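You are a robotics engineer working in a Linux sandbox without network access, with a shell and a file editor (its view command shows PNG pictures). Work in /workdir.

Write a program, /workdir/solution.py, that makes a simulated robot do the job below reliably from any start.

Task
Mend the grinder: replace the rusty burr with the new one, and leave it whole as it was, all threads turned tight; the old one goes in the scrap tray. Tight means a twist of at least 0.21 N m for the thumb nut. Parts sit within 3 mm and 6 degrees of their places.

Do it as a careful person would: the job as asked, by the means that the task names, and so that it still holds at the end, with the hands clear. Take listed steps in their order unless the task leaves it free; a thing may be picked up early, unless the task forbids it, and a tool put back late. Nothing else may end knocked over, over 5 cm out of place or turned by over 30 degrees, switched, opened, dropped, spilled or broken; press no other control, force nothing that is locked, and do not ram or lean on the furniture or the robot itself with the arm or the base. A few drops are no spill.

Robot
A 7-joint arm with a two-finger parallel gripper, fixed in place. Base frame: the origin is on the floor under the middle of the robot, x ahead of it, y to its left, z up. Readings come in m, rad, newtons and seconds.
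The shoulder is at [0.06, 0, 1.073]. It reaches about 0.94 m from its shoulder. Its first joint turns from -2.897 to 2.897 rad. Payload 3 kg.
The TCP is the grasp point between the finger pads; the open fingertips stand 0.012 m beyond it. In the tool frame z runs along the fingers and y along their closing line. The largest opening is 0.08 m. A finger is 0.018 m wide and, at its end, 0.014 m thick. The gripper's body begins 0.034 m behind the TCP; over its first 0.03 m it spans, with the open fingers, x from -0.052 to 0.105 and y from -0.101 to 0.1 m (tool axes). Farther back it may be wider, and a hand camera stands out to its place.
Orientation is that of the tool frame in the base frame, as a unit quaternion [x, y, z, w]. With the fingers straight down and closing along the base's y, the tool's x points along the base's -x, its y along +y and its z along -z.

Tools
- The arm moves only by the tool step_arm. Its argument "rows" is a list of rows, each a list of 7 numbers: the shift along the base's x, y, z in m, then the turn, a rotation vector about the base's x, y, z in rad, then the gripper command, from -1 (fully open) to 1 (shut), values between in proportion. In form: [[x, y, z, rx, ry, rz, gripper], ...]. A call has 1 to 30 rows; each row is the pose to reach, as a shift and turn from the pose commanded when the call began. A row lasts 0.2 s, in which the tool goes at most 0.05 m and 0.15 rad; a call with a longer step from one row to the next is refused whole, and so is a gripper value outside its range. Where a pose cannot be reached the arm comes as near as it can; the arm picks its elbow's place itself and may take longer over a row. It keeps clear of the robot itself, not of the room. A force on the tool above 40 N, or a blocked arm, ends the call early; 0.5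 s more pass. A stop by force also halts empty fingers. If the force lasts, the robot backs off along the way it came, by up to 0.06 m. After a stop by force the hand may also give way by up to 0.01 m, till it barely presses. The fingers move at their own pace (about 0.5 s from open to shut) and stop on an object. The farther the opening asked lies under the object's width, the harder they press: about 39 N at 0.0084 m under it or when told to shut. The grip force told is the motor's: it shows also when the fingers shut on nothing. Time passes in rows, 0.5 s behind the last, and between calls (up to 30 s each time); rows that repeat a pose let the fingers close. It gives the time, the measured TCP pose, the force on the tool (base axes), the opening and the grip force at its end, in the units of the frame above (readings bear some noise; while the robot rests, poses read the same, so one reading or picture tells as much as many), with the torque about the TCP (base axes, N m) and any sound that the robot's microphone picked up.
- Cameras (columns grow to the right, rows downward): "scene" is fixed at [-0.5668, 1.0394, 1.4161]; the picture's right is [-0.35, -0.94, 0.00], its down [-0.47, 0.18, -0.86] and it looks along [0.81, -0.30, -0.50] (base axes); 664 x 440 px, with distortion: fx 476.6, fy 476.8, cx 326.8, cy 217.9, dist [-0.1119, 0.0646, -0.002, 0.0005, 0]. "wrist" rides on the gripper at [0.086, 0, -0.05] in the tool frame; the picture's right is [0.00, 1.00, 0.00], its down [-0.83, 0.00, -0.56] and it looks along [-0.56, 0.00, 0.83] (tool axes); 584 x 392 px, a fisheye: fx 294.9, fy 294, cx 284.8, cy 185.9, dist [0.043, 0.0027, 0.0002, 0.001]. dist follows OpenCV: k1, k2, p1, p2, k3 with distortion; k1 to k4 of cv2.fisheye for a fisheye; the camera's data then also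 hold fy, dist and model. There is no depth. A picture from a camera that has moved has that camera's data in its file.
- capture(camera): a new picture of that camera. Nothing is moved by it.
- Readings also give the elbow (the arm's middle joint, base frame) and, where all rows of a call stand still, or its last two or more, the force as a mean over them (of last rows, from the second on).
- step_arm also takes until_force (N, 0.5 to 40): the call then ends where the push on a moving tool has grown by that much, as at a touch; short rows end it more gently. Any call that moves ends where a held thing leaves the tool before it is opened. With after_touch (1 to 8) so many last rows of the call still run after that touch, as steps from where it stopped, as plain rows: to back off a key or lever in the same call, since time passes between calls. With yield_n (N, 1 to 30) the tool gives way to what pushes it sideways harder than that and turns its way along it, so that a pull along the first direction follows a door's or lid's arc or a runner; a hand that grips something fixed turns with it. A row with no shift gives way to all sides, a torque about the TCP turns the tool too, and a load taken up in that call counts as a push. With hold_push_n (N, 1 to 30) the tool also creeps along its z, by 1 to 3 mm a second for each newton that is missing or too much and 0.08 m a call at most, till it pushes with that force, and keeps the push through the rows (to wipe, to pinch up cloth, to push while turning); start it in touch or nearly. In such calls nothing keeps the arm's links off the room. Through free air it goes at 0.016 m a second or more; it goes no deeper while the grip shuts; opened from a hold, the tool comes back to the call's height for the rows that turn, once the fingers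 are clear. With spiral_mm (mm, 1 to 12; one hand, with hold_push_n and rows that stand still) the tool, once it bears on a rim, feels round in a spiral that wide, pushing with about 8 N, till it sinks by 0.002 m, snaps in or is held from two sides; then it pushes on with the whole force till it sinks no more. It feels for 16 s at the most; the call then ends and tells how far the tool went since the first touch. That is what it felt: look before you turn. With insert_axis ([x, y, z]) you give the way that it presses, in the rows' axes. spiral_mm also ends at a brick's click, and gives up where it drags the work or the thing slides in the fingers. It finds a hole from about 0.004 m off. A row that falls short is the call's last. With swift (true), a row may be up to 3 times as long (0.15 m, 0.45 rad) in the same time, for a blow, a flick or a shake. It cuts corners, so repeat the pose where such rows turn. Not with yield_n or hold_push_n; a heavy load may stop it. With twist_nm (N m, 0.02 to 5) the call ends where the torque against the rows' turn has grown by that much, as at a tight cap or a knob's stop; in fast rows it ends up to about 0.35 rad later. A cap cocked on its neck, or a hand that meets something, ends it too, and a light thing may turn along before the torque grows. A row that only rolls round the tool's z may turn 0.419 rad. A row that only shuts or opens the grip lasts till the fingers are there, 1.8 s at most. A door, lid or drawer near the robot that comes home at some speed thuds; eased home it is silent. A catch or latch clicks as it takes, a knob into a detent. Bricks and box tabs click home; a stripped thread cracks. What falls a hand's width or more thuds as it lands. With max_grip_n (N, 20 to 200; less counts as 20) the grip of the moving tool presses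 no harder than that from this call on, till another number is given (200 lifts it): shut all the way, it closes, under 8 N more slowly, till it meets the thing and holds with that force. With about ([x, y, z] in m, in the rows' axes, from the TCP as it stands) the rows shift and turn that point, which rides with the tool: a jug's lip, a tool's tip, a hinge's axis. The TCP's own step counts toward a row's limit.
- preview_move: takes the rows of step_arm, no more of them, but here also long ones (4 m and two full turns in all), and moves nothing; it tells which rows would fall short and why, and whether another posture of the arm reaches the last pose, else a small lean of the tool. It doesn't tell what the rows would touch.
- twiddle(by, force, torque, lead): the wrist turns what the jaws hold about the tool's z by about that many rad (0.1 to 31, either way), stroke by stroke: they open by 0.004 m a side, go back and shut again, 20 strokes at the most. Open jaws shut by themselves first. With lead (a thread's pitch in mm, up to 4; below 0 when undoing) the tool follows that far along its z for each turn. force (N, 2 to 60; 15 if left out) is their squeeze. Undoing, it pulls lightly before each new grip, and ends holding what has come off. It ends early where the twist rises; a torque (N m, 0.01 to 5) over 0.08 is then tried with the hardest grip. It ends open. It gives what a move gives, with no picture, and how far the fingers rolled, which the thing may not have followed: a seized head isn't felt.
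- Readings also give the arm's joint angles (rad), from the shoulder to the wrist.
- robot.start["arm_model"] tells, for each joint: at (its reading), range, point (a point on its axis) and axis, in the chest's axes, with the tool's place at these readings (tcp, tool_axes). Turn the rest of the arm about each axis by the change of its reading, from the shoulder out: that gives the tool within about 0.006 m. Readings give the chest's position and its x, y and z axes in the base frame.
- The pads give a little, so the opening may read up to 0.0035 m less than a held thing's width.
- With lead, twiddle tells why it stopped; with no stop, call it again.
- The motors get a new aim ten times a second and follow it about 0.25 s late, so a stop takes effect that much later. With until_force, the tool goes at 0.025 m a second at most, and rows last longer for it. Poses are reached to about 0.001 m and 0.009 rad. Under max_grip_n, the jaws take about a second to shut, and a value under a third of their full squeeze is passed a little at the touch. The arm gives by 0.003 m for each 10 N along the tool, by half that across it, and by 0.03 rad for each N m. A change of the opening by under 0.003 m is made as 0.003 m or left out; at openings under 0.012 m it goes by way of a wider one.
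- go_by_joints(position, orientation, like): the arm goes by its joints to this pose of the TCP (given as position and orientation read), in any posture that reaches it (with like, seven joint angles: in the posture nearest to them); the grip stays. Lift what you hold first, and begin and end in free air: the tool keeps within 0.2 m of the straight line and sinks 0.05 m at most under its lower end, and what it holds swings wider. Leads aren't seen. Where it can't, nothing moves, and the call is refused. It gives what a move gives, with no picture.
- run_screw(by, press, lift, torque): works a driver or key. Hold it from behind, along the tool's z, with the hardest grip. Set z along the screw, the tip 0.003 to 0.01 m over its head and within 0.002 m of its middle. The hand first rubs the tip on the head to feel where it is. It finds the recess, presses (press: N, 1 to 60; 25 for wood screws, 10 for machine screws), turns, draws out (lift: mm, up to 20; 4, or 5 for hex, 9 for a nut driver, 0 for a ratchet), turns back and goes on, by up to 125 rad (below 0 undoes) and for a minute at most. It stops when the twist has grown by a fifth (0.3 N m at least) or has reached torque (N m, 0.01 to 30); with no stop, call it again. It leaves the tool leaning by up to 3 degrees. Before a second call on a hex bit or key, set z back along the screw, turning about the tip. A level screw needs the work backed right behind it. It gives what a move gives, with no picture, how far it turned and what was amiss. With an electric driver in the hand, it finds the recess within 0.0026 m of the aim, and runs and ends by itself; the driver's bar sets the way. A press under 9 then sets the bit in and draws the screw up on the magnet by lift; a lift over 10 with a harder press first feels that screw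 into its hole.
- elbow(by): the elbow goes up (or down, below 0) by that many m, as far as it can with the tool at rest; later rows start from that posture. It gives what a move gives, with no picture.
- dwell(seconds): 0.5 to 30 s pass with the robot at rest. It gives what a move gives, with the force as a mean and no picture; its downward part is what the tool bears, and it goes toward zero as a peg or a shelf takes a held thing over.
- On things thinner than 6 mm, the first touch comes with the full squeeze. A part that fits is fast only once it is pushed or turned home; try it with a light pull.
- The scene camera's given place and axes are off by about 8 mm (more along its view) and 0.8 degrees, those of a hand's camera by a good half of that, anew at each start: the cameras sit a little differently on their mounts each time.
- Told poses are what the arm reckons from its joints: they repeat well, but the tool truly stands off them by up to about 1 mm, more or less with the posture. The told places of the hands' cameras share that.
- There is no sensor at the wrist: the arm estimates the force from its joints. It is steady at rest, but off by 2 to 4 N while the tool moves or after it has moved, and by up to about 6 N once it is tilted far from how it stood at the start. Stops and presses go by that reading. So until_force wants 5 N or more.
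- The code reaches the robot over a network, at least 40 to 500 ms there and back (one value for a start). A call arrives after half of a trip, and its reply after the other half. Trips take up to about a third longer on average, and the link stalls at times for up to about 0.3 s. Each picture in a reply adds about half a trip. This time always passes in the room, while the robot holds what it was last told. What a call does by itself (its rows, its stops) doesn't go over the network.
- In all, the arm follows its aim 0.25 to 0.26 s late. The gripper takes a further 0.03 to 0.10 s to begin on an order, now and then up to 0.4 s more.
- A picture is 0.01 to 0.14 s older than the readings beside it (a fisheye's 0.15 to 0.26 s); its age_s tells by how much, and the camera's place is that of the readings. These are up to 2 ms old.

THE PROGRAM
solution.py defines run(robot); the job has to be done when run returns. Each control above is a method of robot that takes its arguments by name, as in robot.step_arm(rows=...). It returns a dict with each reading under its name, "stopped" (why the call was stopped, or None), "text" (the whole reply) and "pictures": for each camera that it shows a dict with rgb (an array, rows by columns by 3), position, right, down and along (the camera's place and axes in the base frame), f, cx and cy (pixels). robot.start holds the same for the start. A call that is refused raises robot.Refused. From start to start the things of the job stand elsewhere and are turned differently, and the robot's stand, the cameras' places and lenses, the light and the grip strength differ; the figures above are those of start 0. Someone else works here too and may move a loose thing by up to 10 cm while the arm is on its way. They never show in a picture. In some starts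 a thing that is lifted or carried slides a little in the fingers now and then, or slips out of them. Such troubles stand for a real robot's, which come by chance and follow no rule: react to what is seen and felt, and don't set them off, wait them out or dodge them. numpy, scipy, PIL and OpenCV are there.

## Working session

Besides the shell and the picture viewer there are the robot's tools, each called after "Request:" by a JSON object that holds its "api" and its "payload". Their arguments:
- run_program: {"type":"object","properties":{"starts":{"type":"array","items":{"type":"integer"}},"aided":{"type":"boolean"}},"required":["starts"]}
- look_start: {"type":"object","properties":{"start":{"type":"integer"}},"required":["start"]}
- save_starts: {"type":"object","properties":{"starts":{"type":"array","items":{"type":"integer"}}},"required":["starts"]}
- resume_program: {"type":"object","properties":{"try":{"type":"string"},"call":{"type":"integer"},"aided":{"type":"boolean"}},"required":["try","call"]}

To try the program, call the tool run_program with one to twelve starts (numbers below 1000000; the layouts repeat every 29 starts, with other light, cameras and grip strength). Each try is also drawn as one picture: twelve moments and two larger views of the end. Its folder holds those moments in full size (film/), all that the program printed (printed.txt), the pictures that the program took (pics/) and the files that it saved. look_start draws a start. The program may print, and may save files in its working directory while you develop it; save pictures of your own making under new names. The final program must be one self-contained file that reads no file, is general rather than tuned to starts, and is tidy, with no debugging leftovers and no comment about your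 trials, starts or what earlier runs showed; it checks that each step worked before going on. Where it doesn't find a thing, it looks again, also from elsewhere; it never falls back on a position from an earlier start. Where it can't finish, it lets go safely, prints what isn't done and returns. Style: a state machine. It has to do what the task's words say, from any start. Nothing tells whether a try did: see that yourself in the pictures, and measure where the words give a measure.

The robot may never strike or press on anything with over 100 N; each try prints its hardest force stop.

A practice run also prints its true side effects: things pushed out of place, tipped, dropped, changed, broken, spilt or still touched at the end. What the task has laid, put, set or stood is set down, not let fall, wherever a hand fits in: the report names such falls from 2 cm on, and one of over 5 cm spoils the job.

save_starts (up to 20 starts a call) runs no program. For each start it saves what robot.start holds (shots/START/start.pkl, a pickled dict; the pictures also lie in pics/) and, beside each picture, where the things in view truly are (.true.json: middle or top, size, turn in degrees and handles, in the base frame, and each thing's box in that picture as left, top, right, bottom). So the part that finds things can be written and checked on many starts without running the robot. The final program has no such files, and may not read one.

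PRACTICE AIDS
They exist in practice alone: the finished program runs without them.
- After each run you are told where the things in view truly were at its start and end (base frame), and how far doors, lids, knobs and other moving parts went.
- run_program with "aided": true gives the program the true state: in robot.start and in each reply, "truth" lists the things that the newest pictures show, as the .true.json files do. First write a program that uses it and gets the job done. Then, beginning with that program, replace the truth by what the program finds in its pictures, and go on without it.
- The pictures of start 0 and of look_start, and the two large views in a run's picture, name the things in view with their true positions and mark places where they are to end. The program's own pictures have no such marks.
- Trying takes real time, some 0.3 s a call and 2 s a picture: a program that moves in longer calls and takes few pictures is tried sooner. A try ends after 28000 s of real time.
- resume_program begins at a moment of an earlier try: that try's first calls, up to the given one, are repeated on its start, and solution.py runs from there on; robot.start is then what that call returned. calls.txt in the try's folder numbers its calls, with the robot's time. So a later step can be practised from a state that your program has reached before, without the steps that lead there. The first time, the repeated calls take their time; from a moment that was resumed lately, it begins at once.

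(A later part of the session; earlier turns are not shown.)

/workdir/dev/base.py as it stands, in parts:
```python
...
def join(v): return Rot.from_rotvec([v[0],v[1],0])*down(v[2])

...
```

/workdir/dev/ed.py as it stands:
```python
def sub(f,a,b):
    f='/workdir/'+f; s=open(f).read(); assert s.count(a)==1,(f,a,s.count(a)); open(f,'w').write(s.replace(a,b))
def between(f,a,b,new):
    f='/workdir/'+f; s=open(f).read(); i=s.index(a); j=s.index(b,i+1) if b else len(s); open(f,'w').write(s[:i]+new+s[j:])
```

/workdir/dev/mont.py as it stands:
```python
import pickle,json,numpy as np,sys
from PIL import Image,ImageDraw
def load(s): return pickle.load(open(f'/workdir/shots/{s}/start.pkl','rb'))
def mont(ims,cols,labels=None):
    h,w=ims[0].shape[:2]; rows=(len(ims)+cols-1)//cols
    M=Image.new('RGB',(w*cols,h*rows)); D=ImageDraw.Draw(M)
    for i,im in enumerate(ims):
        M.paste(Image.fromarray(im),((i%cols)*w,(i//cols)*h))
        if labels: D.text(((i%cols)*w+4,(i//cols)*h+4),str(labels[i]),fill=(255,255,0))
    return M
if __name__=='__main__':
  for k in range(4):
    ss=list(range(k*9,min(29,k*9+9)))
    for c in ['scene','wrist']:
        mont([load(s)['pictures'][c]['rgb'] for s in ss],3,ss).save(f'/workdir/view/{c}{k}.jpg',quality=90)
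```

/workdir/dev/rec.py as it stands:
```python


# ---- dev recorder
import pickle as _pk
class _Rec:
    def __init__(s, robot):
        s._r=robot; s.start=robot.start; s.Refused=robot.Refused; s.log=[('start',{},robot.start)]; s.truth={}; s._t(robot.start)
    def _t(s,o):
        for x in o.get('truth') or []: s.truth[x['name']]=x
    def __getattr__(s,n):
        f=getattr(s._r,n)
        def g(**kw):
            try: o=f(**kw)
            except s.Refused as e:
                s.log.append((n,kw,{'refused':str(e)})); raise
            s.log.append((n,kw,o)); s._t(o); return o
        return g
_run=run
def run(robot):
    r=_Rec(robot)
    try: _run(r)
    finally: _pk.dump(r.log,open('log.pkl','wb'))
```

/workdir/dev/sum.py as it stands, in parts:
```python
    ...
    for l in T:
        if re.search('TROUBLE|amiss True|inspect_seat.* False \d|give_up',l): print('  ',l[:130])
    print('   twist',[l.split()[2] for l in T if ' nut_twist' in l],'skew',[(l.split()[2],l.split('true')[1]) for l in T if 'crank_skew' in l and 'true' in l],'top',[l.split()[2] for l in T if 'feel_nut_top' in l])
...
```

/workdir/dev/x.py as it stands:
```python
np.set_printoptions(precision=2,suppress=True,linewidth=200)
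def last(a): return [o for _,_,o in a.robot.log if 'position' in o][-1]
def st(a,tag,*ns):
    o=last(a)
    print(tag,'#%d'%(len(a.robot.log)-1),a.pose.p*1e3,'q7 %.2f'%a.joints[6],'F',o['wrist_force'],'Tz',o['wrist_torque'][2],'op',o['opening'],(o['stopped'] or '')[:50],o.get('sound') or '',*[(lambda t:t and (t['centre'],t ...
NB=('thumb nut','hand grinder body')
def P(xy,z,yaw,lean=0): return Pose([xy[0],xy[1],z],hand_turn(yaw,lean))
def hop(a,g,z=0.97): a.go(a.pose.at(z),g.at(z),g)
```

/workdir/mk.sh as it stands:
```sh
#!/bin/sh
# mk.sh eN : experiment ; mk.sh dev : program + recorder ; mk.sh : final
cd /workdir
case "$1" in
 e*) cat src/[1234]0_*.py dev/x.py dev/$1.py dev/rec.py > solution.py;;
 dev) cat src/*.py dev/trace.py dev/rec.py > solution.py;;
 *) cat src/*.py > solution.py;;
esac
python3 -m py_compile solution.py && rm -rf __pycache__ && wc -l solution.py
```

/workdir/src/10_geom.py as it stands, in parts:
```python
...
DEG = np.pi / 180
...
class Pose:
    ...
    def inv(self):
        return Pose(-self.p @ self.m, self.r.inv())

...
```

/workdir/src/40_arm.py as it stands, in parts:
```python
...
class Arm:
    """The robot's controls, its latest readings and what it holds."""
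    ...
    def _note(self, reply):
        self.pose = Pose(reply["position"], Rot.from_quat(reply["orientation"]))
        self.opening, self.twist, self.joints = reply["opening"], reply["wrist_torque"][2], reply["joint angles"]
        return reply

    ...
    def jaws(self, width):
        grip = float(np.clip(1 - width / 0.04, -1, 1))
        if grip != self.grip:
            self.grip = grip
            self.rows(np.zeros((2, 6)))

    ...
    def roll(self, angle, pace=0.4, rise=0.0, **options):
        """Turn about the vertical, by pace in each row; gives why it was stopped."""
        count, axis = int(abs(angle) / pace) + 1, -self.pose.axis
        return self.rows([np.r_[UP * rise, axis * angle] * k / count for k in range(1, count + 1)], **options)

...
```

Request:
{"api": "run_program", "payload": {"starts": [58,59,60,61,62,63,64,65], "aided": true}}

```text
start 58: the program ran to its end; ended at 2323 s after 1284 calls; force stops 0; side effects: none; picture: runs/032_start58/film.png
truly, at the start (base frame, m): hand grinder body middle [0.402, 0.523, 0.81], turned -11.0 degrees; new burr middle [0.46, 0.409, 0.735], turned 167.0 degrees; ring burr middle [0.402, 0.523, 0.82], turned -11.0 degrees; bean hopper middle [0.402, 0.523, 0.852], turned -11.0 degrees; grinder crank middle [0.444, 0.515, 0.895], turned -11.0 degrees; thumb nut middle [0.402, 0.523, 0.898], turned -11.0 degrees; rusty burr middle [0.402, 0.523, 0.819], turned -11.0 degrees; mill scrap top [0.237, 0.693, 0.724], turned -72.0 degrees
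truly, at the end (base frame, m): hand grinder body middle [0.402, 0.522, 0.81], turned -11.0 degrees; new burr middle [0.402, 0.523, 0.819], turned -51.0 degrees; ring burr middle [0.402, 0.522, 0.82], turned -19.0 degrees; bean hopper middle [0.402, 0.523, 0.852], turned -21.0 degrees; grinder crank middle [0.443, 0.512, 0.895], turned -14.0 degrees; thumb nut middle [0.402, 0.522, 0.898], turned -127.0 degrees; rusty burr middle [0.235, 0.693, 0.739], turned 61.0 degrees; mill scrap top [0.237, 0.693, 0.724], turned -72.0 degrees
the thumb nut is tight at 0.32 N m
the thumb nut is tight at 0.30 N m
the thumb nut is tight at 0.36 N m
the thumb nut is tight at 0.38 N m
the thumb nut is tight at 0.47 N m
the thumb nut is tight at 0.33 N m
the thumb nut is tight at 0.34 N m
the thumb nut is tight at 0.40 N m
the thumb nut is tight at 0.43 N m
the thumb nut is tight at 0.35 N m
the thumb nut is tight at 0.35 N m
the grinder is mended, and the rusty burr is in the scrap tray

start 59: the program ran to its end; ended at 863 s after 447 calls; force stops 0; side effects: none; picture: runs/032_start59/film.png
truly, at the start (base frame, m): hand grinder body middle [0.311, 0.595, 0.81], turned -77.0 degrees; new burr middle [0.412, 0.451, 0.743], turned -91.0 degrees; ring burr middle [0.311, 0.595, 0.82], turned -77.0 degrees; bean hopper middle [0.311, 0.595, 0.852], turned -77.0 degrees; grinder crank middle [0.32, 0.553, 0.895], turned -77.0 degrees; thumb nut middle [0.311, 0.595, 0.898], turned -77.0 degrees; mill scrap top [0.139, 0.73, 0.724], turned -47.0 degrees
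truly, at the end (base frame, m): hand grinder body middle [0.311, 0.594, 0.81], turned -77.0 degrees; ring burr middle [0.311, 0.594, 0.82], turned -77.0 degrees; bean hopper middle [0.311, 0.595, 0.852], turned -77.0 degrees; grinder crank middle [0.32, 0.553, 0.895], turned -78.0 degrees; thumb nut middle [0.311, 0.594, 0.898], turned -103.0 degrees; rusty burr middle [0.138, 0.72, 0.739], turned -7.0 degrees; mill scrap top [0.139, 0.73, 0.724], turned -47.0 degrees
pick_up: the jaws did not close on the thumb nut
the thumb nut is tight at 0.31 N m
the grinder is mended, and the rusty burr is in the scrap tray

start 60: the program ran to its end; ended at 997 s after 500 calls; force stops 0; side effects: none; picture: runs/032_start60/film.png
truly, at the start (base frame, m): hand grinder body middle [0.372, 0.536, 0.81], turned -34.0 degrees; new burr middle [0.486, 0.611, 0.735], turned 92.0 degrees; ring burr middle [0.372, 0.536, 0.82], turned -34.0 degrees; bean hopper middle [0.372, 0.536, 0.852], turned -34.0 degrees; grinder crank middle [0.408, 0.512, 0.895], turned -34.0 degrees; thumb nut middle [0.372, 0.536, 0.898], turned -34.0 degrees; rusty burr middle [0.372, 0.536, 0.819], turned -34.0 degrees; mill scrap top [0.352, 0.752, 0.724], turned -31.0 degrees
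truly, at the end (base frame, m): hand grinder body middle [0.372, 0.536, 0.81], turned -34.0 degrees; new burr middle [0.372, 0.537, 0.819], turned -118.0 degrees; ring burr middle [0.372, 0.537, 0.82], turned -35.0 degrees; bean hopper middle [0.372, 0.537, 0.852], turned -34.0 degrees; grinder crank middle [0.407, 0.512, 0.895], turned -35.0 degrees; thumb nut middle [0.372, 0.536, 0.898], turned 45.0 degrees; rusty burr middle [0.345, 0.76, 0.739], turned 48.0 degrees; mill scrap top [0.352, 0.752, 0.724], turned -31.0 degrees
pick_up: the hopper is not where it was
the thumb nut is tight at 0.40 N m
the grinder is mended, and the rusty burr is in the scrap tray

start 61: the program ran to its end; ended at 900 s after 486 calls; force stops 1, the hardest at 40 N; side effects: none; picture: runs/032_start61/film.png
truly, at the start (base frame, m): hand grinder body middle [0.387, 0.537, 0.81], turned -80.0 degrees; new burr middle [0.276, 0.44, 0.735], turned 42.0 degrees; ring burr middle [0.387, 0.537, 0.82], turned -80.0 degrees; bean hopper middle [0.387, 0.537, 0.852], turned -80.0 degrees; grinder crank middle [0.395, 0.494, 0.895], turned -80.0 degrees; thumb nut middle [0.387, 0.537, 0.898], turned -80.0 degrees; mill scrap top [0.24, 0.652, 0.724], turned -74.0 degrees
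truly, at the end (base frame, m): hand grinder body middle [0.386, 0.537, 0.81], turned -79.0 degrees; new burr middle [0.385, 0.537, 0.819], turned -156.0 degrees; ring burr middle [0.385, 0.537, 0.82], turned -77.0 degrees; bean hopper middle [0.385, 0.537, 0.852], turned -79.0 degrees; grinder crank middle [0.395, 0.495, 0.895], turned -78.0 degrees; thumb nut middle [0.386, 0.537, 0.898], turned -18.0 degrees; rusty burr middle [0.236, 0.652, 0.739], turned -4.0 degrees; mill scrap top [0.24, 0.652, 0.724], turned -74.0 degrees; scrap tray middle [0.24, 0.652, 0.734], turned -74.0 degrees
the thumb nut is tight at 0.37 N m
the thumb nut is tight at 0.47 N m
the grinder is mended, and the rusty burr is in the scrap tray

start 62: the program ran to its end; ended at 875 s after 485 calls; force stops 0; side effects: none; picture: runs/032_start62/film.png
truly, at the start (base frame, m): hand grinder body middle [0.457, 0.558, 0.81], turned -87.0 degrees; new burr middle [0.58, 0.381, 0.735], turned 49.0 degrees; ring burr middle [0.457, 0.558, 0.82], turned -87.0 degrees; bean hopper middle [0.457, 0.558, 0.852], turned -87.0 degrees; grinder crank middle [0.459, 0.515, 0.895], turned -87.0 degrees; thumb nut middle [0.457, 0.558, 0.898], turned -87.0 degrees; mill scrap top [0.373, 0.728, 0.724], turned -55.0 degrees
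truly, at the end (base frame, m): hand grinder body middle [0.457, 0.558, 0.81], turned -87.0 degrees; ring burr middle [0.458, 0.559, 0.82], turned -122.0 degrees; bean hopper middle [0.458, 0.559, 0.852], turned -87.0 degrees; grinder crank middle [0.459, 0.516, 0.895], turned -88.0 degrees; thumb nut middle [0.457, 0.558, 0.898], turned -22.0 degrees; rusty burr middle [0.372, 0.728, 0.739], turned -15.0 degrees; mill scrap top [0.373, 0.728, 0.724], turned -55.0 degrees
fit: the crank has slipped out of the fingers
the thumb nut is tight at 0.30 N m
the grinder is mended, and the rusty burr is in the scrap tray

start 63: the program ran to its end; ended at 1058 s after 575 calls; force stops 0; side effects: none; picture: runs/032_start63/film.png
truly, at the start (base frame, m): hand grinder body middle [0.325, 0.46, 0.81], turned -132.0 degrees; new burr middle [0.668, 0.336, 0.743], turned -74.0 degrees; ring burr middle [0.325, 0.46, 0.82], turned -132.0 degrees; bean hopper middle [0.325, 0.46, 0.852], turned -132.0 degrees; grinder crank middle [0.296, 0.428, 0.895], turned -132.0 degrees; thumb nut middle [0.325, 0.46, 0.898], turned -132.0 degrees; mill scrap top [0.28, 0.711, 0.724], turned -22.0 degrees
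truly, at the end (base frame, m): hand grinder body middle [0.324, 0.461, 0.81], turned -132.0 degrees; new burr middle [0.324, 0.461, 0.819], turned -154.0 degrees; ring burr middle [0.324, 0.462, 0.82], turned -134.0 degrees; bean hopper middle [0.324, 0.461, 0.852], turned -132.0 degrees; grinder crank middle [0.294, 0.43, 0.895], turned -134.0 degrees; thumb nut middle [0.324, 0.461, 0.898], turned 135.0 degrees; rusty burr middle [0.264, 0.716, 0.739], turned 17.0 degrees; mill scrap top [0.28, 0.711, 0.724], turned -22.0 degrees
the thumb nut is tight at 0.42 N m
the thumb nut is tight at 0.44 N m
the thumb nut is tight at 0.42 N m
the grinder is mended, and the rusty burr is in the scrap tray

start 64: the program ran to its end; ended at 904 s after 499 calls; force stops 0; side effects: none; picture: runs/032_start64/film.png
truly, at the start (base frame, m): hand grinder body middle [0.555, 0.511, 0.81], turned -28.0 degrees; new burr middle [0.643, 0.324, 0.743], turned 46.0 degrees; ring burr middle [0.555, 0.511, 0.82], turned -28.0 degrees; bean hopper middle [0.555, 0.511, 0.852], turned -28.0 degrees; grinder crank middle [0.593, 0.491, 0.895], turned -28.0 degrees; thumb nut middle [0.555, 0.511, 0.898], turned -28.0 degrees; mill scrap top [0.361, 0.714, 0.724], turned -54.0 degrees
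truly, at the end (base frame, m): hand grinder body middle [0.555, 0.51, 0.81], turned -28.0 degrees; ring burr middle [0.555, 0.509, 0.82], turned -29.0 degrees; bean hopper middle [0.555, 0.51, 0.852], turned -30.0 degrees; grinder crank middle [0.592, 0.487, 0.895], turned -32.0 degrees; thumb nut middle [0.555, 0.51, 0.898], turned -126.0 degrees; rusty burr middle [0.358, 0.713, 0.739], turned 39.0 degrees; mill scrap top [0.361, 0.714, 0.724], turned -54.0 degrees
the thumb nut is tight at 0.40 N m
the thumb nut is tight at 0.31 N m
the grinder is mended, and the rusty burr is in the scrap tray

start 65: the program ran to its end; ended at 835 s after 458 calls; force stops 0; side effects: none; picture: runs/032_start65/film.png
truly, at the start (base frame, m): hand grinder body middle [0.372, 0.6, 0.81], turned -82.0 degrees; new burr middle [0.4, 0.417, 0.743], turned 127.0 degrees; ring burr middle [0.372, 0.6, 0.82], turned -82.0 degrees; bean hopper middle [0.372, 0.6, 0.852], turned -82.0 degrees; grinder crank middle [0.378, 0.557, 0.895], turned -82.0 degrees; thumb nut middle [0.372, 0.6, 0.898], turned -82.0 degrees; mill scrap top [0.209, 0.727, 0.724], turned -65.0 degrees
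truly, at the end (base frame, m): hand grinder body middle [0.372, 0.6, 0.81], turned -82.0 degrees; ring burr middle [0.372, 0.6, 0.82], turned -83.0 degrees; bean hopper middle [0.372, 0.601, 0.852], turned -82.0 degrees; grinder crank middle [0.377, 0.558, 0.895], turned -83.0 degrees; thumb nut middle [0.372, 0.6, 0.898], turned -11.0 degrees; rusty burr middle [0.208, 0.727, 0.739], turned -3.0 degrees; mill scrap top [0.209, 0.727, 0.724], turned -65.0 degrees
the thumb nut is tight at 0.40 N m
the grinder is mended, and the rusty burr is in the scrap tray
```

```bash
cd /workdir; sed -i "s/re.search('TROUBLE/re.search(r'TROUBLE/" dev/sum.py; python3 dev/sum.py 032; cat dev/lg.py; cat dev/lib.py
```

```text
== 032_start58 1285 survey 0.81 calibrate 0.65 examine 0.71 body 0.52 hold 0.59 part 0.56 tray 0.61 inspect_seat 0.59 | feel 0 regain ['#1052'] parks 4
   twist ['0.32', '0.30', '0.23', '0.27', '0.36', '0.20', '0.38', '0.47', '0.07', '0.33', '0.27', '0.34', '0.21', '0.40', '0.24', '0.43', '0.35', '0.35'] skew [('-5.5', ' [-11.0, -16.0]'), ('-5.1', ' [-11.0, -16.0]'), ('-5.2', ' [-11.0, -16.0]'), ('-7.4', ' [-11.0, -19.0]'), ('-7.8', ' [-11.0, -19.0]'), ('-7.3', ' [-11.0, -19.0]'), ('-5.9', ' [-11.0, -16.0]'), ('-7.8', ' [-11.0, -19.0]'), ('-8.3', ' [-11.0, -20.0]'), ('-7.3', ' [-11.0, -19.0]'), ('-3.4', ' [-11.0, -14.0]')] top ['0.9066', '0.9064']
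   end new [0 1 9] t0 ring [ 0  0 10] t0 bean [ 0  1 42] t0 thumb [ 0  0 88] t0 crank t 0 body moved [ 0. -1.  0.]
== 032_start59 448 survey 0.78 calibrate 0.73 examine 0.66 body 0.59 hold 0.49 part 0.56 tray 0.64 inspect_seat 0.63 | feel 0 regain [] parks 4
   #312 pick_up TROUBLE the jaws did not close on the thumb nut 0.56
   twist ['0.31'] skew [('-2.0', ' [-77.0, -78.0]')] top ['0.9069', '0.9069']
   end new [-1  0  9] t0 ring [ 0  0 10] t0 bean [ 0  1 42] t0 thumb [ 0  0 88] t0 crank t 0 body moved [ 0. -1.  0.]
== 032_start60 501 survey 0.79 calibrate 0.60 examine 0.73 body 0.61 hold 0.56 part 0.54 tray 0.70 inspect_seat 0.64 | feel 0 regain [] parks 4
   #265 pick_up TROUBLE the hopper is not where it was 0.10
   twist ['0.02', '0.20', '0.26', '0.40'] skew [('-0.4', ' [-34.0, -35.0]')] top ['0.9068', '0.9069']
   end new [0 1 9] t0 ring [ 0  1 10] t0 bean [ 0  1 42] t0 thumb [ 0  0 88] t0 crank t 0 body moved [0. 0. 0.]
== 032_start61 487 survey 0.67 calibrate 0.60 examine 0.50 body 0.48 hold 0.44 part 0.41 tray 0.76 inspect_seat 0.51 | feel 0 regain [] parks 5
   twist ['0.37', '0.47'] skew [('-3.2', ' [-79.0, -81.0]'), ('-0.9', ' [-79.0, -78.0]')] top ['0.9080', '0.9079']
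   end new [-1  0  9] t0 ring [-1  0 10] t0 bean [-1  0 42] t0 thumb [ 0  0 88] t0 crank t 0 body moved [-1.  0.  0.]
== 032_start62 486 survey 0.71 calibrate 0.68 examine 0.64 body 0.56 hold 0.59 part 0.54 tray 0.68 inspect_seat 0.64 | feel 0 regain [] parks 4
   #289 fit TROUBLE the crank has slipped out of the fingers 0.69
   twist ['0.03', '0.30'] skew [('-0.2', ' [-87.0, -88.0]')] top ['0.9066', '0.9068']
   end new [0 0 9] t0 ring [ 1  1 10] t0 bean [ 1  1 42] t0 thumb [ 0  0 88] t0 crank t 0 body moved [0. 0. 0.]
== 032_start63 576 survey 0.80 calibrate 0.69 examine 0.72 body 0.55 hold 0.60 part 0.48 tray 0.70 inspect_seat 0.62 | feel 1 regain [] parks 4
   twist ['0.22', '0.42', '0.44', '0.42'] skew [('-6.9', ' [-132.0, -140.0]'), ('-4.4', ' [-132.0, -136.0]'), ('-2.0', ' [-132.0, -134.0]')] top ['0.9068', '0.9067']
   end new [0 0 9] t0 ring [ 0  1 10] t0 bean [ 0  0 42] t0 thumb [ 0  0 88] t0 crank t 0 body moved [-1.  1.  0.]
== 032_start64 500 survey 0.77 calibrate 0.48 examine 0.69 body 0.55 hold 0.53 part 0.55 tray 0.64 inspect_seat 0.57 | feel 1 regain [] parks 4
   twist ['0.40', '0.31'] skew [('-8.0', ' [-28.0, -37.0]'), ('-3.6', ' [-28.0, -32.0]')] top ['0.9065', '0.9065']
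   end new [ 0 -1  9] t0 ring [ 0 -1 10] t0 bean [ 0  0 42] t0 thumb [ 0  0 88] t0 crank t 0 body moved [ 0. -1.  0.]
== 032_start65 459 survey 0.65 calibrate 0.63 examine 0.65 body 0.53 hold 0.50 part 0.48 tray 0.58 inspect_seat 0.58 | feel 1 regain [] parks 4
   twist ['0.01', '0.40'] skew [('-2.2', ' [-82.0, -83.0]')] top ['0.9072', '0.9069']
   end new [-1  0  9] t0 ring [ 0  0 10] t0 bean [ 0  1 42] t0 thumb [ 0  0 88] t0 crank t 0 body moved [0. 0. 0.]
import sys,pickle,glob,numpy as np
run=sorted(glob.glob(f'/workdir/runs/{sys.argv[1]}'))[0]
L=pickle.load(open(run+'/log.pkl','rb'))
a,b=int(sys.argv[2]),int(sys.argv[3]); names=sys.argv[4:]; prev=None
def s(v,k=1,d=0): return ' '.join('%.*f'%(d,x*k) for x in v)
for i,(n,kw,o) in list(enumerate(L))[a:b]:
    k=' '.join(f'{x[:5]}={round(y,2) if isinstance(y,float) else y}' for x,y in kw.items() if x not in('rows','camera','insert_axis'))
    if 'rows' in kw: r=kw['rows'][-1]; k+=' n%d [%s|%s|%.0f]'%(len(kw['rows']),s(r[:3],1e3),s(r[3:6],57.3),(1-r[6])*40)
    t=' '.join('<%s y%.0f t%s>'%(s(t['centre'],1e3),t['yaw'],t['tilt']) for x in names for t in o.get('truth',[]) if x in t['name'] and 'centre' in t)
    t,prev=(t if t!=prev else ''),t
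    if 'position' in o: print(i,n[:5].replace('step_',''),k,'>',s(o['position'],1e3,1),'F',s(o['wrist_force']),'Tz',o['wrist_torque'][2],'op %.1f'%(o['opening']*1e3),(o['stopped'] or '')[:60],o.get('sound',''),t)
    elif 'refused' in o: print(i,n,o)
    else: print(i,n[:3],t)
import glob,pickle,sys,time
sys.path.insert(0,'/workdir/dev')
from mont import mont
for f in sorted(glob.glob('/workdir/src/*.py')): exec(compile(open(f).read(),f,'exec'))
np.set_printoptions(precision=2,suppress=True,linewidth=170)
def loadshots(f,mount=None):
    S=pickle.load(open(f,'rb')); mount=mount or Mount(); V=[]
    for s in S:
        w=s['pic']['model']=='fisheye'
        v=View(s['pic'],mount if w else Mount(),[(hand_shape(s['op']),Pose(s['p'],Rot.from_quat(s['q'])))] if w else []); v.tag=s['tag']; v.truth=s.get('truth'); v.s=s; V.append(v)
    return V,mount
def overlay(v,items,size=480,half=None,centre=None,gamma=0.75):
    px=np.vstack([v.edge_points(s,p,[x for x in items if x[0] is not s])[1] for s,p in items])
    if centre is None: c=(px.max(0)+px.min(0))/2 if len(px) else np.array([292,196.])
    else: c=v.project(np.array(centre))
    half=half or (np.ptp(px,axis=0).max()/2+10 if len(px) else 196); k=size/2/half
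    M=np.array([[k,0,size/2-k*c[0]],[0,k,size/2-k*c[1]]])
    im=cv2.warpAffine((255*(v.rgb/255)**gamma).astype(np.uint8),M,(size,size),flags=cv2.INTER_CUBIC)
    for u in px*k+M[:,2]: cv2.circle(im,(int(u[0]*4),int(u[1]*4)),5,(0,255,255),-1,cv2.LINE_AA,2)
    return im
def show(ims,cols,labels=None,name='m'): mont(ims,cols,labels).save(f'/workdir/view/{name}.jpg',quality=90)
def loadlog(f,mount=None):
    if not f.endswith('.pkl'): f=sorted(glob.glob(f'/workdir/runs/{f}'))[0]+'/log.pkl'
    L=pickle.load(open(f,'rb')); mount=mount or Mount(); V={}; T={}; last=None
    for i,(n,kw,o) in enumerate(L):
        if 'position' in o: last=o
        for x in o.get('truth') or []: T[x['name']]=x
        p=(o.get('pictures') or {}).get('wrist')
        if p:
            v=View(p,mount,[(hand_shape(last['opening']),Pose(last['position'],Rot.from_quat(last['orientation'])))]); v.truth=dict(T); V[i]=v
    return V,mount,T
def tpose(t,h): return Pose([*t['centre'][:2],t['centre'][2]-h/2],spin(t['yaw']*DEG))
import re
def loadrun(run):
    V,m,T=loadlog(run)
    m.error=np.array(re.search(r'mount \[(.*)\]',open(sorted(glob.glob(f'/workdir/runs/{run}'))[0]+'/trace.txt').read()).group(1).split(),float)*1e-3
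    return V
```

```bash
cd /workdir && cat > dev/ck.py <<'E'
import sys,pickle,glob,numpy as np
L=pickle.load(open(sorted(glob.glob(f'/workdir/runs/{sys.argv[1]}'))[0]+'/log.pkl','rb')); T={}; prev=None
for i,(n,k,o) in enumerate(L):
    for x in o.get('truth') or []: T[x['name']]=x
    if not int(sys.argv[2])<=i<int(sys.argv[3]) or 'rows' not in k: continue
    r=k['rows'][-1]; key=(T['grinder crank']['yaw'],T['grinder crank']['tilt'],T['bean hopper']['yaw'],round(r[6],2) if len(sys.argv)>4 else 0)
    if key!=prev: print(i,'n%d rz %.0f g%.0f'%(len(k['rows']),r[5]*57.3,(1-r[6])*40),'z %.1f'%(o['position'][2]*1e3),'F',np.round(o['wrist_force']),'Tz',o['wrist_torque'][2],'op %.1f'%(o['opening']*1e3),'nut',T['thumb nut']['yaw'],T['thumb nut']['centre'][2],'crank',key[:2],'hop',key[2],'body',T['hand grinder body']['yaw'])
    prev=key
E
grep -n "== done" runs/032_start58/trace.txt | sed -n 20,30p; python3 dev/ck.py 032_start58 330 445;  echo; python3 dev/ck.py 032_start58 445 720 v; python3 dev/lg.py 032_start61 0 500 | grep -v "changed by\|torque grew" | grep -B2 -A1 "stopped" | cut -c1-200
```

```text
75:#304 pick_up == done t 681
80:#317 fit == done t 705
91:#422 tighten == done t 957
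93:#429 check == done t 968
96:#450 straighten == done t 1007
100:#492 tighten == done t 1068
102:#499 check == done t 1080
105:#518 straighten == done t 1117
113:#567 tighten == done t 1190
115:#574 check == done t 1202
118:#595 straighten == done t 1243
330 n2 rz 0 g16 z 907.4 F [-3.  0.  1.] Tz 0.03 op 26.7 nut 73.0 0.903 crank (-10.0, 6) hop -11.0 body -10.0
362 n29 rz -180 g16 z 904.3 F [3. 0. 2.] Tz 0.02 op 27.3 nut 97.0 0.901 crank (-10.0, 5) hop -11.0 body -10.0
366 n29 rz -180 g16 z 903.8 F [-1.  2.  1.] Tz 0.06 op 27.0 nut -81.0 0.9 crank (-11.0, 5) hop -12.0 body -11.0
370 n29 rz -180 g16 z 903.6 F [2. 2. 2.] Tz 0.03 op 26.7 nut 103.0 0.9 crank (-11.0, 4) hop -12.0 body -11.0
373 n2 rz 0 g16 z 902.7 F [-1. -1.  0.] Tz -0.17 op 27.0 nut 103.0 0.9 crank (-12.0, 4) hop -12.0 body -11.0
374 n29 rz -180 g16 z 902.7 F [-1. -1.  0.] Tz -0.01 op 27.0 nut 93.0 0.9 crank (-11.0, 4) hop -12.0 body -11.0
375 n11 rz -29 g16 z 902.7 F [-2.  1.  1.] Tz 0.02 op 27.0 nut 64.0 0.899 crank (-12.0, 4) hop -12.0 body -11.0
379 n29 rz -180 g16 z 902.7 F [0. 3. 0.] Tz 0.0 op 27.3 nut -115.0 0.899 crank (-13.0, 3) hop -12.0 body -11.0
383 n29 rz -180 g16 z 902.7 F [-2.  0.  1.] Tz -0.06 op 27.3 nut -139.0 0.899 crank (-13.0, 2) hop -12.0 body -11.0
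388 n29 rz -180 g16 z 902.6 F [-3.  0.  1.] Tz -0.01 op 26.7 nut 171.0 0.899 crank (-12.0, 2) hop -12.0 body -11.0
393 n29 rz -180 g16 z 902.1 F [-2.  0.  1.] Tz 0.01 op 27.0 nut 49.0 0.898 crank (-12.0, 1) hop -12.0 body -11.0
398 n29 rz -180 g16 z 902.5 F [-2. -0.  1.] Tz -0.18 op 26.7 nut -110.0 0.898 crank (-12.0, 0) hop -12.0 body -11.0
406 n1 rz -1 g16 z 902.5 F [-1. -1.  1.] Tz 0.27 op 26.7 nut -115.0 0.898 crank (-13.0, 0) hop -12.0 body -11.0
411 n1 rz -1 g16 z 902.4 F [-1. -0. -0.] Tz 0.25 op 26.7 nut -120.0 0.898 crank (-14.0, 0) hop -12.0 body -11.0
415 n1 rz -1 g16 z 902.4 F [-1. -1.  0.] Tz 0.31 op 26.7 nut -123.0 0.898 crank (-15.0, 0) hop -12.0 body -11.0
419 n1 rz -1 g16 z 902.4 F [-2. -1.  0.] Tz 0.36 op 26.7 nut -126.0 0.898 crank (-16.0, 0) hop -12.0 body -11.0
438 n12 rz 100 g16 z 902.8 F [-2. -0.  2.] Tz 0.13 op 27.0 nut -27.0 0.898 crank (-15.0, 1) hop -12.0 body -11.0

445 n2 rz 0 g60 z 929.2 F [-2.  0.  1.] Tz -0.05 op 60.0 nut -27.0 0.898 crank (-15.0, 1) hop -12.0 body -11.0
447 n2 rz 0 g37 z 904.5 F [-2. -1.  1.] Tz 0.01 op 36.8 nut -27.0 0.898 crank (-14.0, 1) hop -12.0 body -11.0
448 n2 rz 0 g27 z 904.5 F [-2. -0.  2.] Tz 0.01 op 27.0 nut -27.0 0.898 crank (-10.0, 0) hop -12.0 body -11.0
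449 n2 rz 0 g60 z 904.5 F [-3. -0.  2.] Tz 0.01 op 60.0 nut -27.0 0.898 crank (-10.0, 1) hop -12.0 body -11.0
451 n2 rz 0 g46 z 947.2 F [-2.  1.  1.] Tz 0.01 op 45.8 nut -27.0 0.898 crank (-10.0, 1) hop -12.0 body -11.0
458 n2 rz 0 g38 z 901.8 F [-2. -1.  1.] Tz 0.11 op 38.0 nut -27.0 0.898 crank (-10.0, 1) hop -12.0 body -11.0
460 n2 rz 0 g16 z 902.9 F [-2. -0.  2.] Tz 0.07 op 27.3 nut -27.0 0.898 crank (-10.0, 1) hop -12.0 body -11.0
461 n29 rz -180 g16 z 902.7 F [-2. -0.  2.] Tz -0.32 op 27.3 nut -116.0 0.898 crank (-11.0, 0) hop -12.0 body -11.0
463 n2 rz 0 g46 z 902.7 F [-2.  0.  2.] Tz 0.03 op 46.4 nut -116.0 0.898 crank (-11.0, 0) hop -12.0 body -11.0
464 n2 rz 0 g16 z 902.7 F [-2.  0.  2.] Tz 0.02 op 27.3 nut -116.0 0.898 crank (-11.0, 0) hop -12.0 body -11.0
469 n1 rz -1 g16 z 902.7 F [-1.  0.  2.] Tz 0.3 op 27.3 nut -120.0 0.898 crank (-12.0, 0) hop -12.0 body -11.0
472 n1 rz -1 g16 z 902.8 F [-2. -0.  2.] Tz 0.3 op 27.3 nut -121.0 0.898 crank (-13.0, 0) hop -12.0 body -11.0
474 n1 rz -1 g16 z 902.8 F [-1.  0.  2.] Tz 0.24 op 27.3 nut -123.0 0.898 crank (-13.0, 0) hop -13.0 body -11.0
476 n1 rz -1 g16 z 902.8 F [-1.  0.  2.] Tz 0.32 op 27.3 nut -123.0 0.898 crank (-14.0, 0) hop -13.0 body -11.0
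481 n1 rz -1 g16 z 902.8 F [-2.  0.  2.] Tz 0.1 op 27.3 nut -125.0 0.898 crank (-15.0, 0) hop -13.0 body -11.0
491 n2 rz 0 g46 z 902.8 F [-1.  1. -0.] Tz 0.15 op 45.8 nut -126.0 0.898 crank (-16.0, 0) hop -13.0 body -11.0
493 n2 rz 0 g80 z 946.1 F [-2.  0.  0.] Tz 0.06 op 79.8 nut -126.0 0.898 crank (-16.0, 0) hop -13.0 body -11.0
500 n2 rz 0 g46 z 966.8 F [-2.  1.  1.] Tz 0.18 op 45.8 nut -126.0 0.898 crank (-16.0, 0) hop -13.0 body -11.0
506 n2 rz 0 g16 z 902.6 F [-1.  1.  1.] Tz 0.2 op 26.7 nut -126.0 0.898 crank (-16.0, 0) hop -13.0 body -11.0
507 n12 rz 100 g16 z 902.8 F [-2. -0.  1.] Tz -0.02 op 26.7 nut -25.0 0.898 crank (-15.0, 1) hop -13.0 body -11.0
508 n2 rz 0 g60 z 902.8 F [-2.  0.  1.] Tz 0.01 op 59.7 nut -25.0 0.898 crank (-15.0, 1) hop -13.0 body -11.0
515 n2 rz 0 g37 z 905.0 F [-2. -1.  1.] Tz 0.13 op 36.8 nut -25.0 0.898 crank (-15.0, 1) hop -13.0 body -11.0
516 n2 rz 0 g27 z 905.0 F [-2. -0.  0.] Tz 0.14 op 26.7 nut -25.0 0.898 crank (-12.0, 0) hop -13.0 body -11.0
517 n2 rz 0 g60 z 905.0 F [-2. -1.  1.] Tz 0.13 op 59.7 nut -25.0 0.898 crank (-12.0, 1) hop -13.0 body -11.0
519 n2 rz 0 g46 z 946.2 F [-3.  0.  1.] Tz 0.01 op 45.8 nut -25.0 0.898 crank (-12.0, 1) hop -13.0 body -11.0
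525 n2 rz 0 g38 z 903.3 F [-2.  1.  0.] Tz 0.08 op 37.7 nut -25.0 0.898 crank (-12.0, 1) hop -13.0 body -11.0
527 n2 rz 0 g16 z 901.6 F [-1. -2.  1.] Tz 0.12 op 27.3 nut -25.0 0.898 crank (-11.0, 1) hop -13.0 body -11.0
528 n29 rz -180 g16 z 901.3 F [-2. -2.  2.] Tz -0.09 op 27.3 nut -114.0 0.898 crank (-12.0, 0) hop -13.0 body -11.0
529 n11 rz -29 g16 z 901.3 F [-2. -1.  1.] Tz -0.01 op 27.3 nut -114.0 0.898 crank (-11.0, 0) hop -13.0 body -11.0
530 n2 rz 0 g46 z 901.3 F [-2. -1.  1.] Tz 0.03 op 46.4 nut -114.0 0.898 crank (-11.0, 0) hop -13.0 body -11.0
531 n2 rz 0 g16 z 901.3 F [-2. -2.  2.] Tz 0.0 op 27.3 nut -114.0 0.898 crank (-11.0, 0) hop -13.0 body -11.0
532 n1 rz -1 g16 z 901.3 F [-2. -2.  2.] Tz 0.19 op 27.3 nut -114.0 0.898 crank (-12.0, 0) hop -13.0 body -11.0
535 n2 rz 0 g46 z 901.4 F [-2. -0.  1.] Tz 0.18 op 46.4 nut -116.0 0.898 crank (-12.0, 0) hop -13.0 body -11.0
536 n2 rz 0 g38 z 901.3 F [-2. -1.  1.] Tz 0.18 op 38.3 nut -116.0 0.898 crank (-12.0, 0) hop -13.0 body -11.0
538 n2 rz 0 g16 z 903.0 F [-2.  0.  1.] Tz 0.01 op 27.3 nut -116.0 0.898 crank (-12.0, 0) hop -13.0 body -11.0
541 n2 rz 0 g46 z 903.0 F [-2.  1.  2.] Tz 0.0 op 46.4 nut -117.0 0.898 crank (-12.0, 0) hop -13.0 body -11.0
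542 n2 rz 0 g16 z 902.9 F [-1.  1.  2.] Tz -0.03 op 27.3 nut -117.0 0.898 crank (-12.0, 0) hop -13.0 body -11.0
545 n1 rz -1 g16 z 902.9 F [-1.  1.  2.] Tz 0.28 op 27.3 nut -119.0 0.898 crank (-13.0, 0) hop -13.0 body -11.0
547 n2 rz 0 g46 z 902.9 F [-2.  1.  1.] Tz 0.12 op 46.4 nut -120.0 0.898 crank (-13.0, 0) hop -13.0 body -11.0
548 n2 rz 0 g38 z 902.9 F [-2.  1.  1.] Tz 0.12 op 38.3 nut -120.0 0.898 crank (-13.0, 0) hop -13.0 body -11.0
550 n2 rz 0 g16 z 902.9 F [-2. -1.  0.] Tz 0.16 op 27.3 nut -120.0 0.898 crank (-13.0, 0) hop -13.0 body -11.0
553 n2 rz 0 g46 z 902.9 F [-2. -1.  2.] Tz 0.06 op 46.4 nut -121.0 0.898 crank (-13.0, 0) hop -13.0 body -11.0
554 n2 rz 0 g16 z 902.9 F [-1. -0.  2.] Tz 0.07 op 27.3 nut -121.0 0.898 crank (-13.0, 0) hop -13.0 body -11.0
558 n1 rz -1 g16 z 902.9 F [-2. -1.  2.] Tz 0.22 op 27.3 nut -124.0 0.898 crank (-14.0, 0) hop -13.0 body -11.0
562 n1 rz -1 g16 z 902.9 F [-3.  0.  2.] Tz 0.26 op 27.3 nut -127.0 0.898 crank (-15.0, 0) hop -13.0 body -11.0
565 n1 rz -1 g16 z 902.8 F [-3.  0.  2.] Tz 0.42 op 27.3 nut -129.0 0.898 crank (-16.0, 0) hop -13.0 body -11.0
566 n2 rz 0 g46 z 902.8 F [-3.  0.  1.] Tz 0.06 op 46.4 nut -129.0 0.898 crank (-16.0, 0) hop -13.0 body -11.0
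568 n2 rz 0 g80 z 946.6 F [-2. -0.  0.] Tz 0.05 op 80.0 nut -129.0 0.898 crank (-16.0, 0) hop -13.0 body -11.0
575 n2 rz 0 g46 z 966.8 F [-1.  0. -0.] Tz 0.05 op 46.1 nut -129.0 0.898 crank (-16.0, 0) hop -13.0 body -11.0
582 n2 rz 0 g16 z 902.8 F [-3.  1.  2.] Tz 0.1 op 27.0 nut -129.0 0.898 crank (-16.0, 0) hop -13.0 body -11.0
583 n12 rz 100 g16 z 903.1 F [-6. -1.  1.] Tz 0.17 op 27.0 nut -28.0 0.898 crank (-15.0, 1) hop -13.0 body -11.0
584 n2 rz 0 g60 z 903.1 F [-2.  1.  1.] Tz 0.12 op 60.0 nut -28.0 0.898 crank (-15.0, 1) hop -13.0 body -11.0
592 n2 rz 0 g37 z 904.9 F [-2.  0. -0.] Tz 0.29 op 37.1 nut -28.0 0.898 crank (-15.0, 1) hop -13.0 body -11.0
593 n2 rz 0 g27 z 904.9 F [-2.  0. -0.] Tz 0.28 op 27.0 nut -28.0 0.898 crank (-11.0, 0) hop -13.0 body -11.0
594 n2 rz 0 g60 z 904.9 F [-2.  0. -0.] Tz 0.28 op 60.0 nut -28.0 0.898 crank (-11.0, 1) hop -13.0 body -11.0
596 n2 rz 0 g46 z 946.6 F [-3.  0.  1.] Tz 0.01 op 46.1 nut -28.0 0.898 crank (-11.0, 1) hop -13.0 body -11.0
603 n2 rz 0 g38 z 902.6 F [-2.  0.  2.] Tz 0.18 op 38.0 nut -28.0 0.898 crank (-11.0, 1) hop -13.0 body -11.0
605 n2 rz 0 g16 z 902.7 F [-2. -0.  1.] Tz 0.18 op 27.3 nut -28.0 0.898 crank (-11.0, 1) hop -13.0 body -11.0
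606 n29 rz -180 g16 z 902.5 F [-0.  0. -1.] Tz -0.11 op 27.3 nut -118.0 0.898 crank (-11.0, 0) hop -13.0 body -11.0
608 n2 rz 0 g46 z 902.5 F [-2.  1. -1.] Tz 0.12 op 46.4 nut -119.0 0.898 crank (-11.0, 0) hop -13.0 body -11.0
609 n2 rz 0 g16 z 902.4 F [-2.  2. -1.] Tz 0.12 op 27.3 nut -119.0 0.898 crank (-11.0, 0) hop -13.0 body -11.0
613 n1 rz -1 g16 z 902.4 F [-3.  1. -1.] Tz 0.26 op 27.3 nut -121.0 0.898 crank (-12.0, 0) hop -13.0 body -11.0
614 n1 rz -1 g16 z 902.4 F [-3.  2. -1.] Tz 0.28 op 27.3 nut -122.0 0.898 crank (-12.0, 0) hop -14.0 body -11.0
617 n1 rz -1 g16 z 902.4 F [-2.  2. -0.] Tz 0.31 op 27.3 nut -124.0 0.898 crank (-13.0, 0) hop -14.0 body -11.0
620 n1 rz -1 g16 z 902.4 F [-2.  2. -0.] Tz 0.4 op 27.3 nut -125.0 0.898 crank (-14.0, 0) hop -14.0 body -11.0
624 n1 rz -1 g16 z 902.4 F [-1.  1.  0.] Tz 0.31 op 27.3 nut -127.0 0.898 crank (-15.0, 0) hop -14.0 body -11.0
631 n1 rz -1 g16 z 902.4 F [-2.  0.  1.] Tz 0.31 op 27.0 nut -128.0 0.898 crank (-16.0, 0) hop -14.0 body -11.0
639 n1 rz -1 g16 z 902.4 F [-2.  1.  1.] Tz 0.33 op 26.7 nut -130.0 0.898 crank (-17.0, 0) hop -14.0 body -11.0
642 n1 rz -1 g16 z 902.4 F [-2.  0.  0.] Tz 0.36 op 26.7 nut -132.0 0.898 crank (-18.0, 0) hop -14.0 body -11.0
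645 n1 rz -1 g16 z 902.4 F [-2.  0.  0.] Tz 0.4 op 26.7 nut -134.0 0.898 crank (-19.0, 0) hop -14.0 body -11.0
646 n2 rz 0 g46 z 902.5 F [-2.  0.  0.] Tz 0.2 op 45.8 nut -135.0 0.898 crank (-19.0, 0) hop -14.0 body -11.0
647 n2 rz 0 g38 z 902.5 F [-2.  0.  0.] Tz 0.19 op 37.7 nut -135.0 0.898 crank (-19.0, 0) hop -14.0 body -11.0
649 n2 rz 0 g16 z 902.5 F [-3.  1.  1.] Tz 0.1 op 26.7 nut -134.0 0.898 crank (-19.0, 0) hop -14.0 body -11.0
650 n29 rz -180 g16 z 902.5 F [-2. -0.  1.] Tz -0.36 op 26.7 nut -136.0 0.898 crank (-18.0, 0) hop -14.0 body -11.0
652 n2 rz 0 g46 z 902.5 F [-1.  1.  1.] Tz 0.09 op 45.8 nut -136.0 0.898 crank (-18.0, 0) hop -14.0 body -11.0
653 n2 rz 0 g16 z 902.5 F [-1.  0.  1.] Tz 0.04 op 26.7 nut -136.0 0.898 crank (-18.0, 0) hop -14.0 body -11.0
657 n2 rz 0 g46 z 902.6 F [-1.  1.  1.] Tz 0.09 op 45.8 nut -138.0 0.898 crank (-19.0, 0) hop -14.0 body -11.0
659 n2 rz 0 g80 z 946.9 F [-2.  1.  1.] Tz -0.04 op 79.8 nut -138.0 0.898 crank (-19.0, 0) hop -14.0 body -11.0
666 n2 rz 0 g46 z 966.3 F [-3.  1.  1.] Tz -0.05 op 45.8 nut -138.0 0.898 crank (-19.0, 0) hop -14.0 body -11.0
672 n2 rz 0 g16 z 902.9 F [1. 0. 2.] Tz 0.06 op 27.3 nut -138.0 0.898 crank (-19.0, 0) hop -14.0 body -11.0
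673 n12 rz 100 g16 z 902.9 F [-4. -4.  2.] Tz 0.09 op 27.3 nut -38.0 0.898 crank (-16.0, 0) hop -14.0 body -11.0
674 n2 rz 0 g60 z 902.9 F [-1.  1.  1.] Tz 0.08 op 60.3 nut -38.0 0.898 crank (-16.0, 0) hop -14.0 body -11.0
682 n2 rz 0 g37 z 904.1 F [-2.  2.  2.] Tz 0.19 op 37.4 nut -38.0 0.898 crank (-13.0, 0) hop -14.0 body -11.0
683 n2 rz 0 g27 z 904.1 F [-2.  2.  2.] Tz 0.2 op 27.3 nut -37.0 0.898 crank (-10.0, 0) hop -14.0 body -11.0
684 n2 rz 0 g60 z 904.1 F [-2.  2.  2.] Tz 0.2 op 60.3 nut -37.0 0.898 crank (-10.0, 0) hop -14.0 body -11.0
686 n2 rz 0 g46 z 947.2 F [-3.  1.  1.] Tz -0.1 op 46.4 nut -37.0 0.898 crank (-10.0, 0) hop -14.0 body -11.0
693 n2 rz 0 g38 z 903.0 F [-2.  0. -0.] Tz 0.1 op 38.3 nut -37.0 0.898 crank (-10.0, 0) hop -14.0 body -11.0
695 n2 rz 0 g16 z 902.7 F [-3.  2.  1.] Tz -0.04 op 27.3 nut -37.0 0.898 crank (-10.0, 0) hop -14.0 body -11.0
696 n29 rz -180 g16 z 902.6 F [-2.  0.  2.] Tz 0.14 op 27.3 nut -67.0 0.898 crank (-11.0, 0) hop -14.0 body -11.0
698 n2 rz 0 g38 z 902.6 F [-2.  0.  1.] Tz -0.03 op 38.3 nut -96.0 0.898 crank (-11.0, 0) hop -14.0 body -11.0
700 n2 rz 0 g16 z 902.7 F [-2.  1. -1.] Tz -0.23 op 27.3 nut -96.0 0.898 crank (-11.0, 0) hop -14.0 body -11.0
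703 n2 rz 0 g46 z 902.6 F [-2.  1.  0.] Tz 0.15 op 46.4 nut -120.0 0.898 crank (-11.0, 0) hop -14.0 body -11.0
704 n2 rz 0 g16 z 902.6 F [-2. -0.  1.] Tz 0.18 op 27.3 nut -120.0 0.898 crank (-11.0, 0) hop -14.0 body -11.0
707 n1 rz -1 g16 z 902.6 F [-1.  2. -0.] Tz 0.43 op 27.3 nut -122.0 0.898 crank (-12.0, 0) hop -14.0 body -11.0
708 n1 rz -1 g16 z 902.6 F [-2. -0.  0.] Tz 0.33 op 27.3 nut -123.0 0.898 crank (-12.0, 0) hop -15.0 body -11.0
710 n1 rz -1 g16 z 902.6 F [-2. -0.  0.] Tz 0.28 op 27.3 nut -124.0 0.898 crank (-13.0, 0) hop -15.0 body -11.0
714 n1 rz -1 g16 z 902.7 F [-2. -1.  2.] Tz 0.32 op 27.3 nut -127.0 0.898 crank (-14.0, 0) hop -15.0 body -11.0
717 n1 rz -1 g16 z 902.7 F [-2. -2.  2.] Tz 0.35 op 27.3 nut -130.0 0.898 crank (-15.0, 0) hop -15.0 body -11.0
293   n3 [1 0 -20|0 0 -0|44] > 599.2 421.9 775.6 F 0 0 1 Tz -0.04 op 44.1   
294  until=7 n7 [0 0 -35|0 0 0|44] > 600.0 422.2 741.7 F 2 0 1 Tz -0.01 op 44.1   
295   n2 [0 0 0|0 0 0|11] > 599.6 422.4 741.5 F 1 -0 1 Tz 0.06 op 21.9 stopped in row 2: the force on the tool passed its limit at   
296   n28 [-215 115 188|0 -0 19|11] > 384.2 537.4 929.9 F 0 -0 1 Tz 0.06 op 21.9   
```

```bash
cd /workdir && cat > dev/t9.py <<'E'
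import sys,pickle,glob,numpy as np
from scipy.spatial.transform import Rotation as Rot
import matplotlib; matplotlib.use('Agg'); import matplotlib.pyplot as plt
fig,ax=plt.subplots(1,3,figsize=(15,5)); idle=[]
for run in sorted(glob.glob('/workdir/runs/03[12]*')):
    L=pickle.load(open(run+'/log.pkl','rb')); T={}; pts=[]; rel=[]; run_n=0; idl=[]
    for i,(n,k,o) in enumerate(L):
        for x in o.get('truth') or []: T[x['name']]=x
        if 'rows' not in k: continue
        r=k['rows'][-1]; y=T.get('thumb nut',{}).get('yaw',0)-T.get('hand grinder body',{}).get('yaw',0)
        if len(k['rows'])==1 and abs(r[5]+.014)<.002: run_n+=1; pts.append((y,o['wrist_torque'][2],run_n)); p=o
        else:
            if run_n: rel.append((y,p['wrist_torque'][2]-o['wrist_torque'][2],-(Rot.from_quat(o['orientation'])*Rot.from_quat(p['orientation']).inv()).as_rotvec()[2]/.03,run_n))
            run_n=0
            if r[5]>2 and r[6]<.2: idl.append(o['wrist_torque'][2])
    pts=np.array(pts); rel=np.array(rel); idle.append((np.mean(idl),np.std(idl)))
    if '58' in run:
        ax[0].scatter(pts[:,0]+np.random.uniform(-.3,.3,len(pts)),pts[:,1],c=np.minimum(pts[:,2],5),s=10); ax[0].plot(rel[:,0],rel[:,1],'rx'); ax[0].plot(rel[:,0],rel[:,2],'k+'); print(T['thumb nut'],p['orientation'],p['joint angles'])
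    else: ax[1].plot((pts[:,0]-pts[-1,0]+180)%360-180,pts[:,1],'.')
    ax[2].plot(rel[:,1],rel[:,2],'o')
ax[1].set_xlim(-15,50); [a.grid() for a in ax]; plt.tight_layout(); plt.savefig('/workdir/view/p.png',dpi=75); print(np.round(idle,2).T)
E
python3 dev/t9.py
```

```text
Traceback (most recent call last):
  File "/workdir/dev/t9.py", line 3, in <module>
    import matplotlib; matplotlib.use('Agg'); import matplotlib.pyplot as plt
    ^^^^^^^^^^^^^^^^^
ModuleNotFoundError: No module named 'matplotlib'
```

View /workdir/view/p.png

```text
The path /workdir/view/p.png does not exist. Please provide a valid path.
```

```bash
cd /workdir && python3 - <<'E'
import sys; sys.path.insert(0,'dev')
from ed import *
f='dev/t9.py'
between(f,'import matplotlib','for run in','idle=[]; np.set_printoptions(precision=2,suppress=True,linewidth=200)\n')
between(f,"    if '58' in run:",None,'''    if '58' in run:
        for y in range(-110,-146,-4):
            m=(pts[:,0]-11<=y)&(pts[:,0]-11>y-4)&(pts[:,2]>2)
            if m.any(): print(y,m.sum(),'%.2f +- %.2f'%(pts[m,1].mean(),pts[m,1].std()))
        print(T['thumb nut'],p['orientation'],p['joint angles'])
    print(run[-8:],' | '.join('%.0f %.2f %.2f n%d'%tuple(r) for r in rel))
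print(np.round(idle,2).T)
''')
E
python3 dev/t9.py
```

```text
_start10 2 0.29 0.36 n20 | -13 0.02 -0.00 n36 | -14 0.41 0.47 n3 | 12 0.31 0.27 n5
_start25 116 0.02 -0.00 n36 | 120 0.03 -0.00 n36 | -67 0.02 -0.00 n36 | 68 0.26 0.34 n6 | 61 0.43 0.48 n2
_start26 69 0.42 0.34 n6
1_start9 52 0.42 0.61 n36 | 70 0.40 0.39 n21
-110 22 0.17 +- 0.06
-114 33 0.25 +- 0.08
-118 42 0.28 +- 0.05
-122 78 0.27 +- 0.08
-126 51 0.33 +- 0.08
-130 21 0.34 +- 0.07
-134 18 0.41 +- 0.06
-138 7 0.48 +- 0.03
{'name': 'thumb nut', 'centre': [0.402, 0.522, 0.898], 'size': [0.028, 0.028, 0.018], 'yaw': -127.0, 'tilt': 0, 'foot_top_z': [0.889, 0.907]} [0.829, -0.56, 0.0, 0.0] [0.668, 0.459, 0.344, 1.925, -0.211, 0.791, -0.826]
_start58 -116 0.32 0.39 n19 | -115 0.30 0.38 n26 | -105 0.23 0.35 n3 | -109 0.27 0.34 n4 | -118 0.36 0.34 n11 | -124 0.20 0.61 n36 | -127 0.38 0.61 n3 | -129 0.47 0.40 n28 | -90 0.07 -0.00 n36 | -126 0.33 0.40 n31 | -111 0.27 0.36 n36 | -113 0.34 0.34 n2 | -107 0.21 0.33 n10 | -120 0.40 0.33 n30 | -115 0.24 0.39 n36 | -129 0.43 0.34 n11 | -120 0.35 0.06 n36 | -116 0.35 0.43 n12
_start59 -26 0.31 0.39 n7
_start60 -75 0.02 -0.00 n36 | 89 0.20 0.34 n7 | 80 0.26 0.40 n1 | 79 0.40 0.34 n4
_start61 69 0.37 0.34 n1 | 61 0.47 0.67 n2
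_start62 133 0.03 -0.00 n36 | 65 0.30 0.54 n2
_start63 262 0.22 0.28 n36 | 257 0.42 0.34 n4 | 268 0.44 0.39 n17 | 267 0.42 0.33 n23
_start64 -128 0.40 0.34 n36 | -98 0.31 0.33 n5
_start65 -60 0.01 -0.00 n36 | 71 0.40 0.38 n3
[[-0.07 -0.02 -0.01 -0.13 -0.   -0.    0.01 -0.06  0.01  0.11  0.08  0.04]
 [ 0.06  0.05  0.09  0.04  0.07  0.07  0.08  0.07  0.06  0.05  0.08  0.08]]
```

```bash
cd /workdir && cat > dev/e20.py <<'E'
def run(robot):
    a=Arm(robot); a.grip=0.6; T=robot.truth
    def s(): return '%.2f n%.0f c%.0f h%.0f b%.0f'%(a.twist,*[T[n]['yaw'] for n in('thumb nut','grinder crank','bean hopper','hand grinder body')])
    for step in (10,7,5,10,7):
        a.roll(-2.5,.11,twist_nm=.21); out=[s()]
        for k in range(12):
            a.roll(-step*DEG); out.append(s())
            if T['thumb nut']['yaw']<-133: break
        a.jaws(.038); out.append(s()); a.jaws(.016)
        a.roll((-27-T['thumb nut']['yaw'])*DEG,.15); out.append(s())
        print(step,' | '.join(out))
E
./mk.sh e20
```

```text
735 solution.py
```

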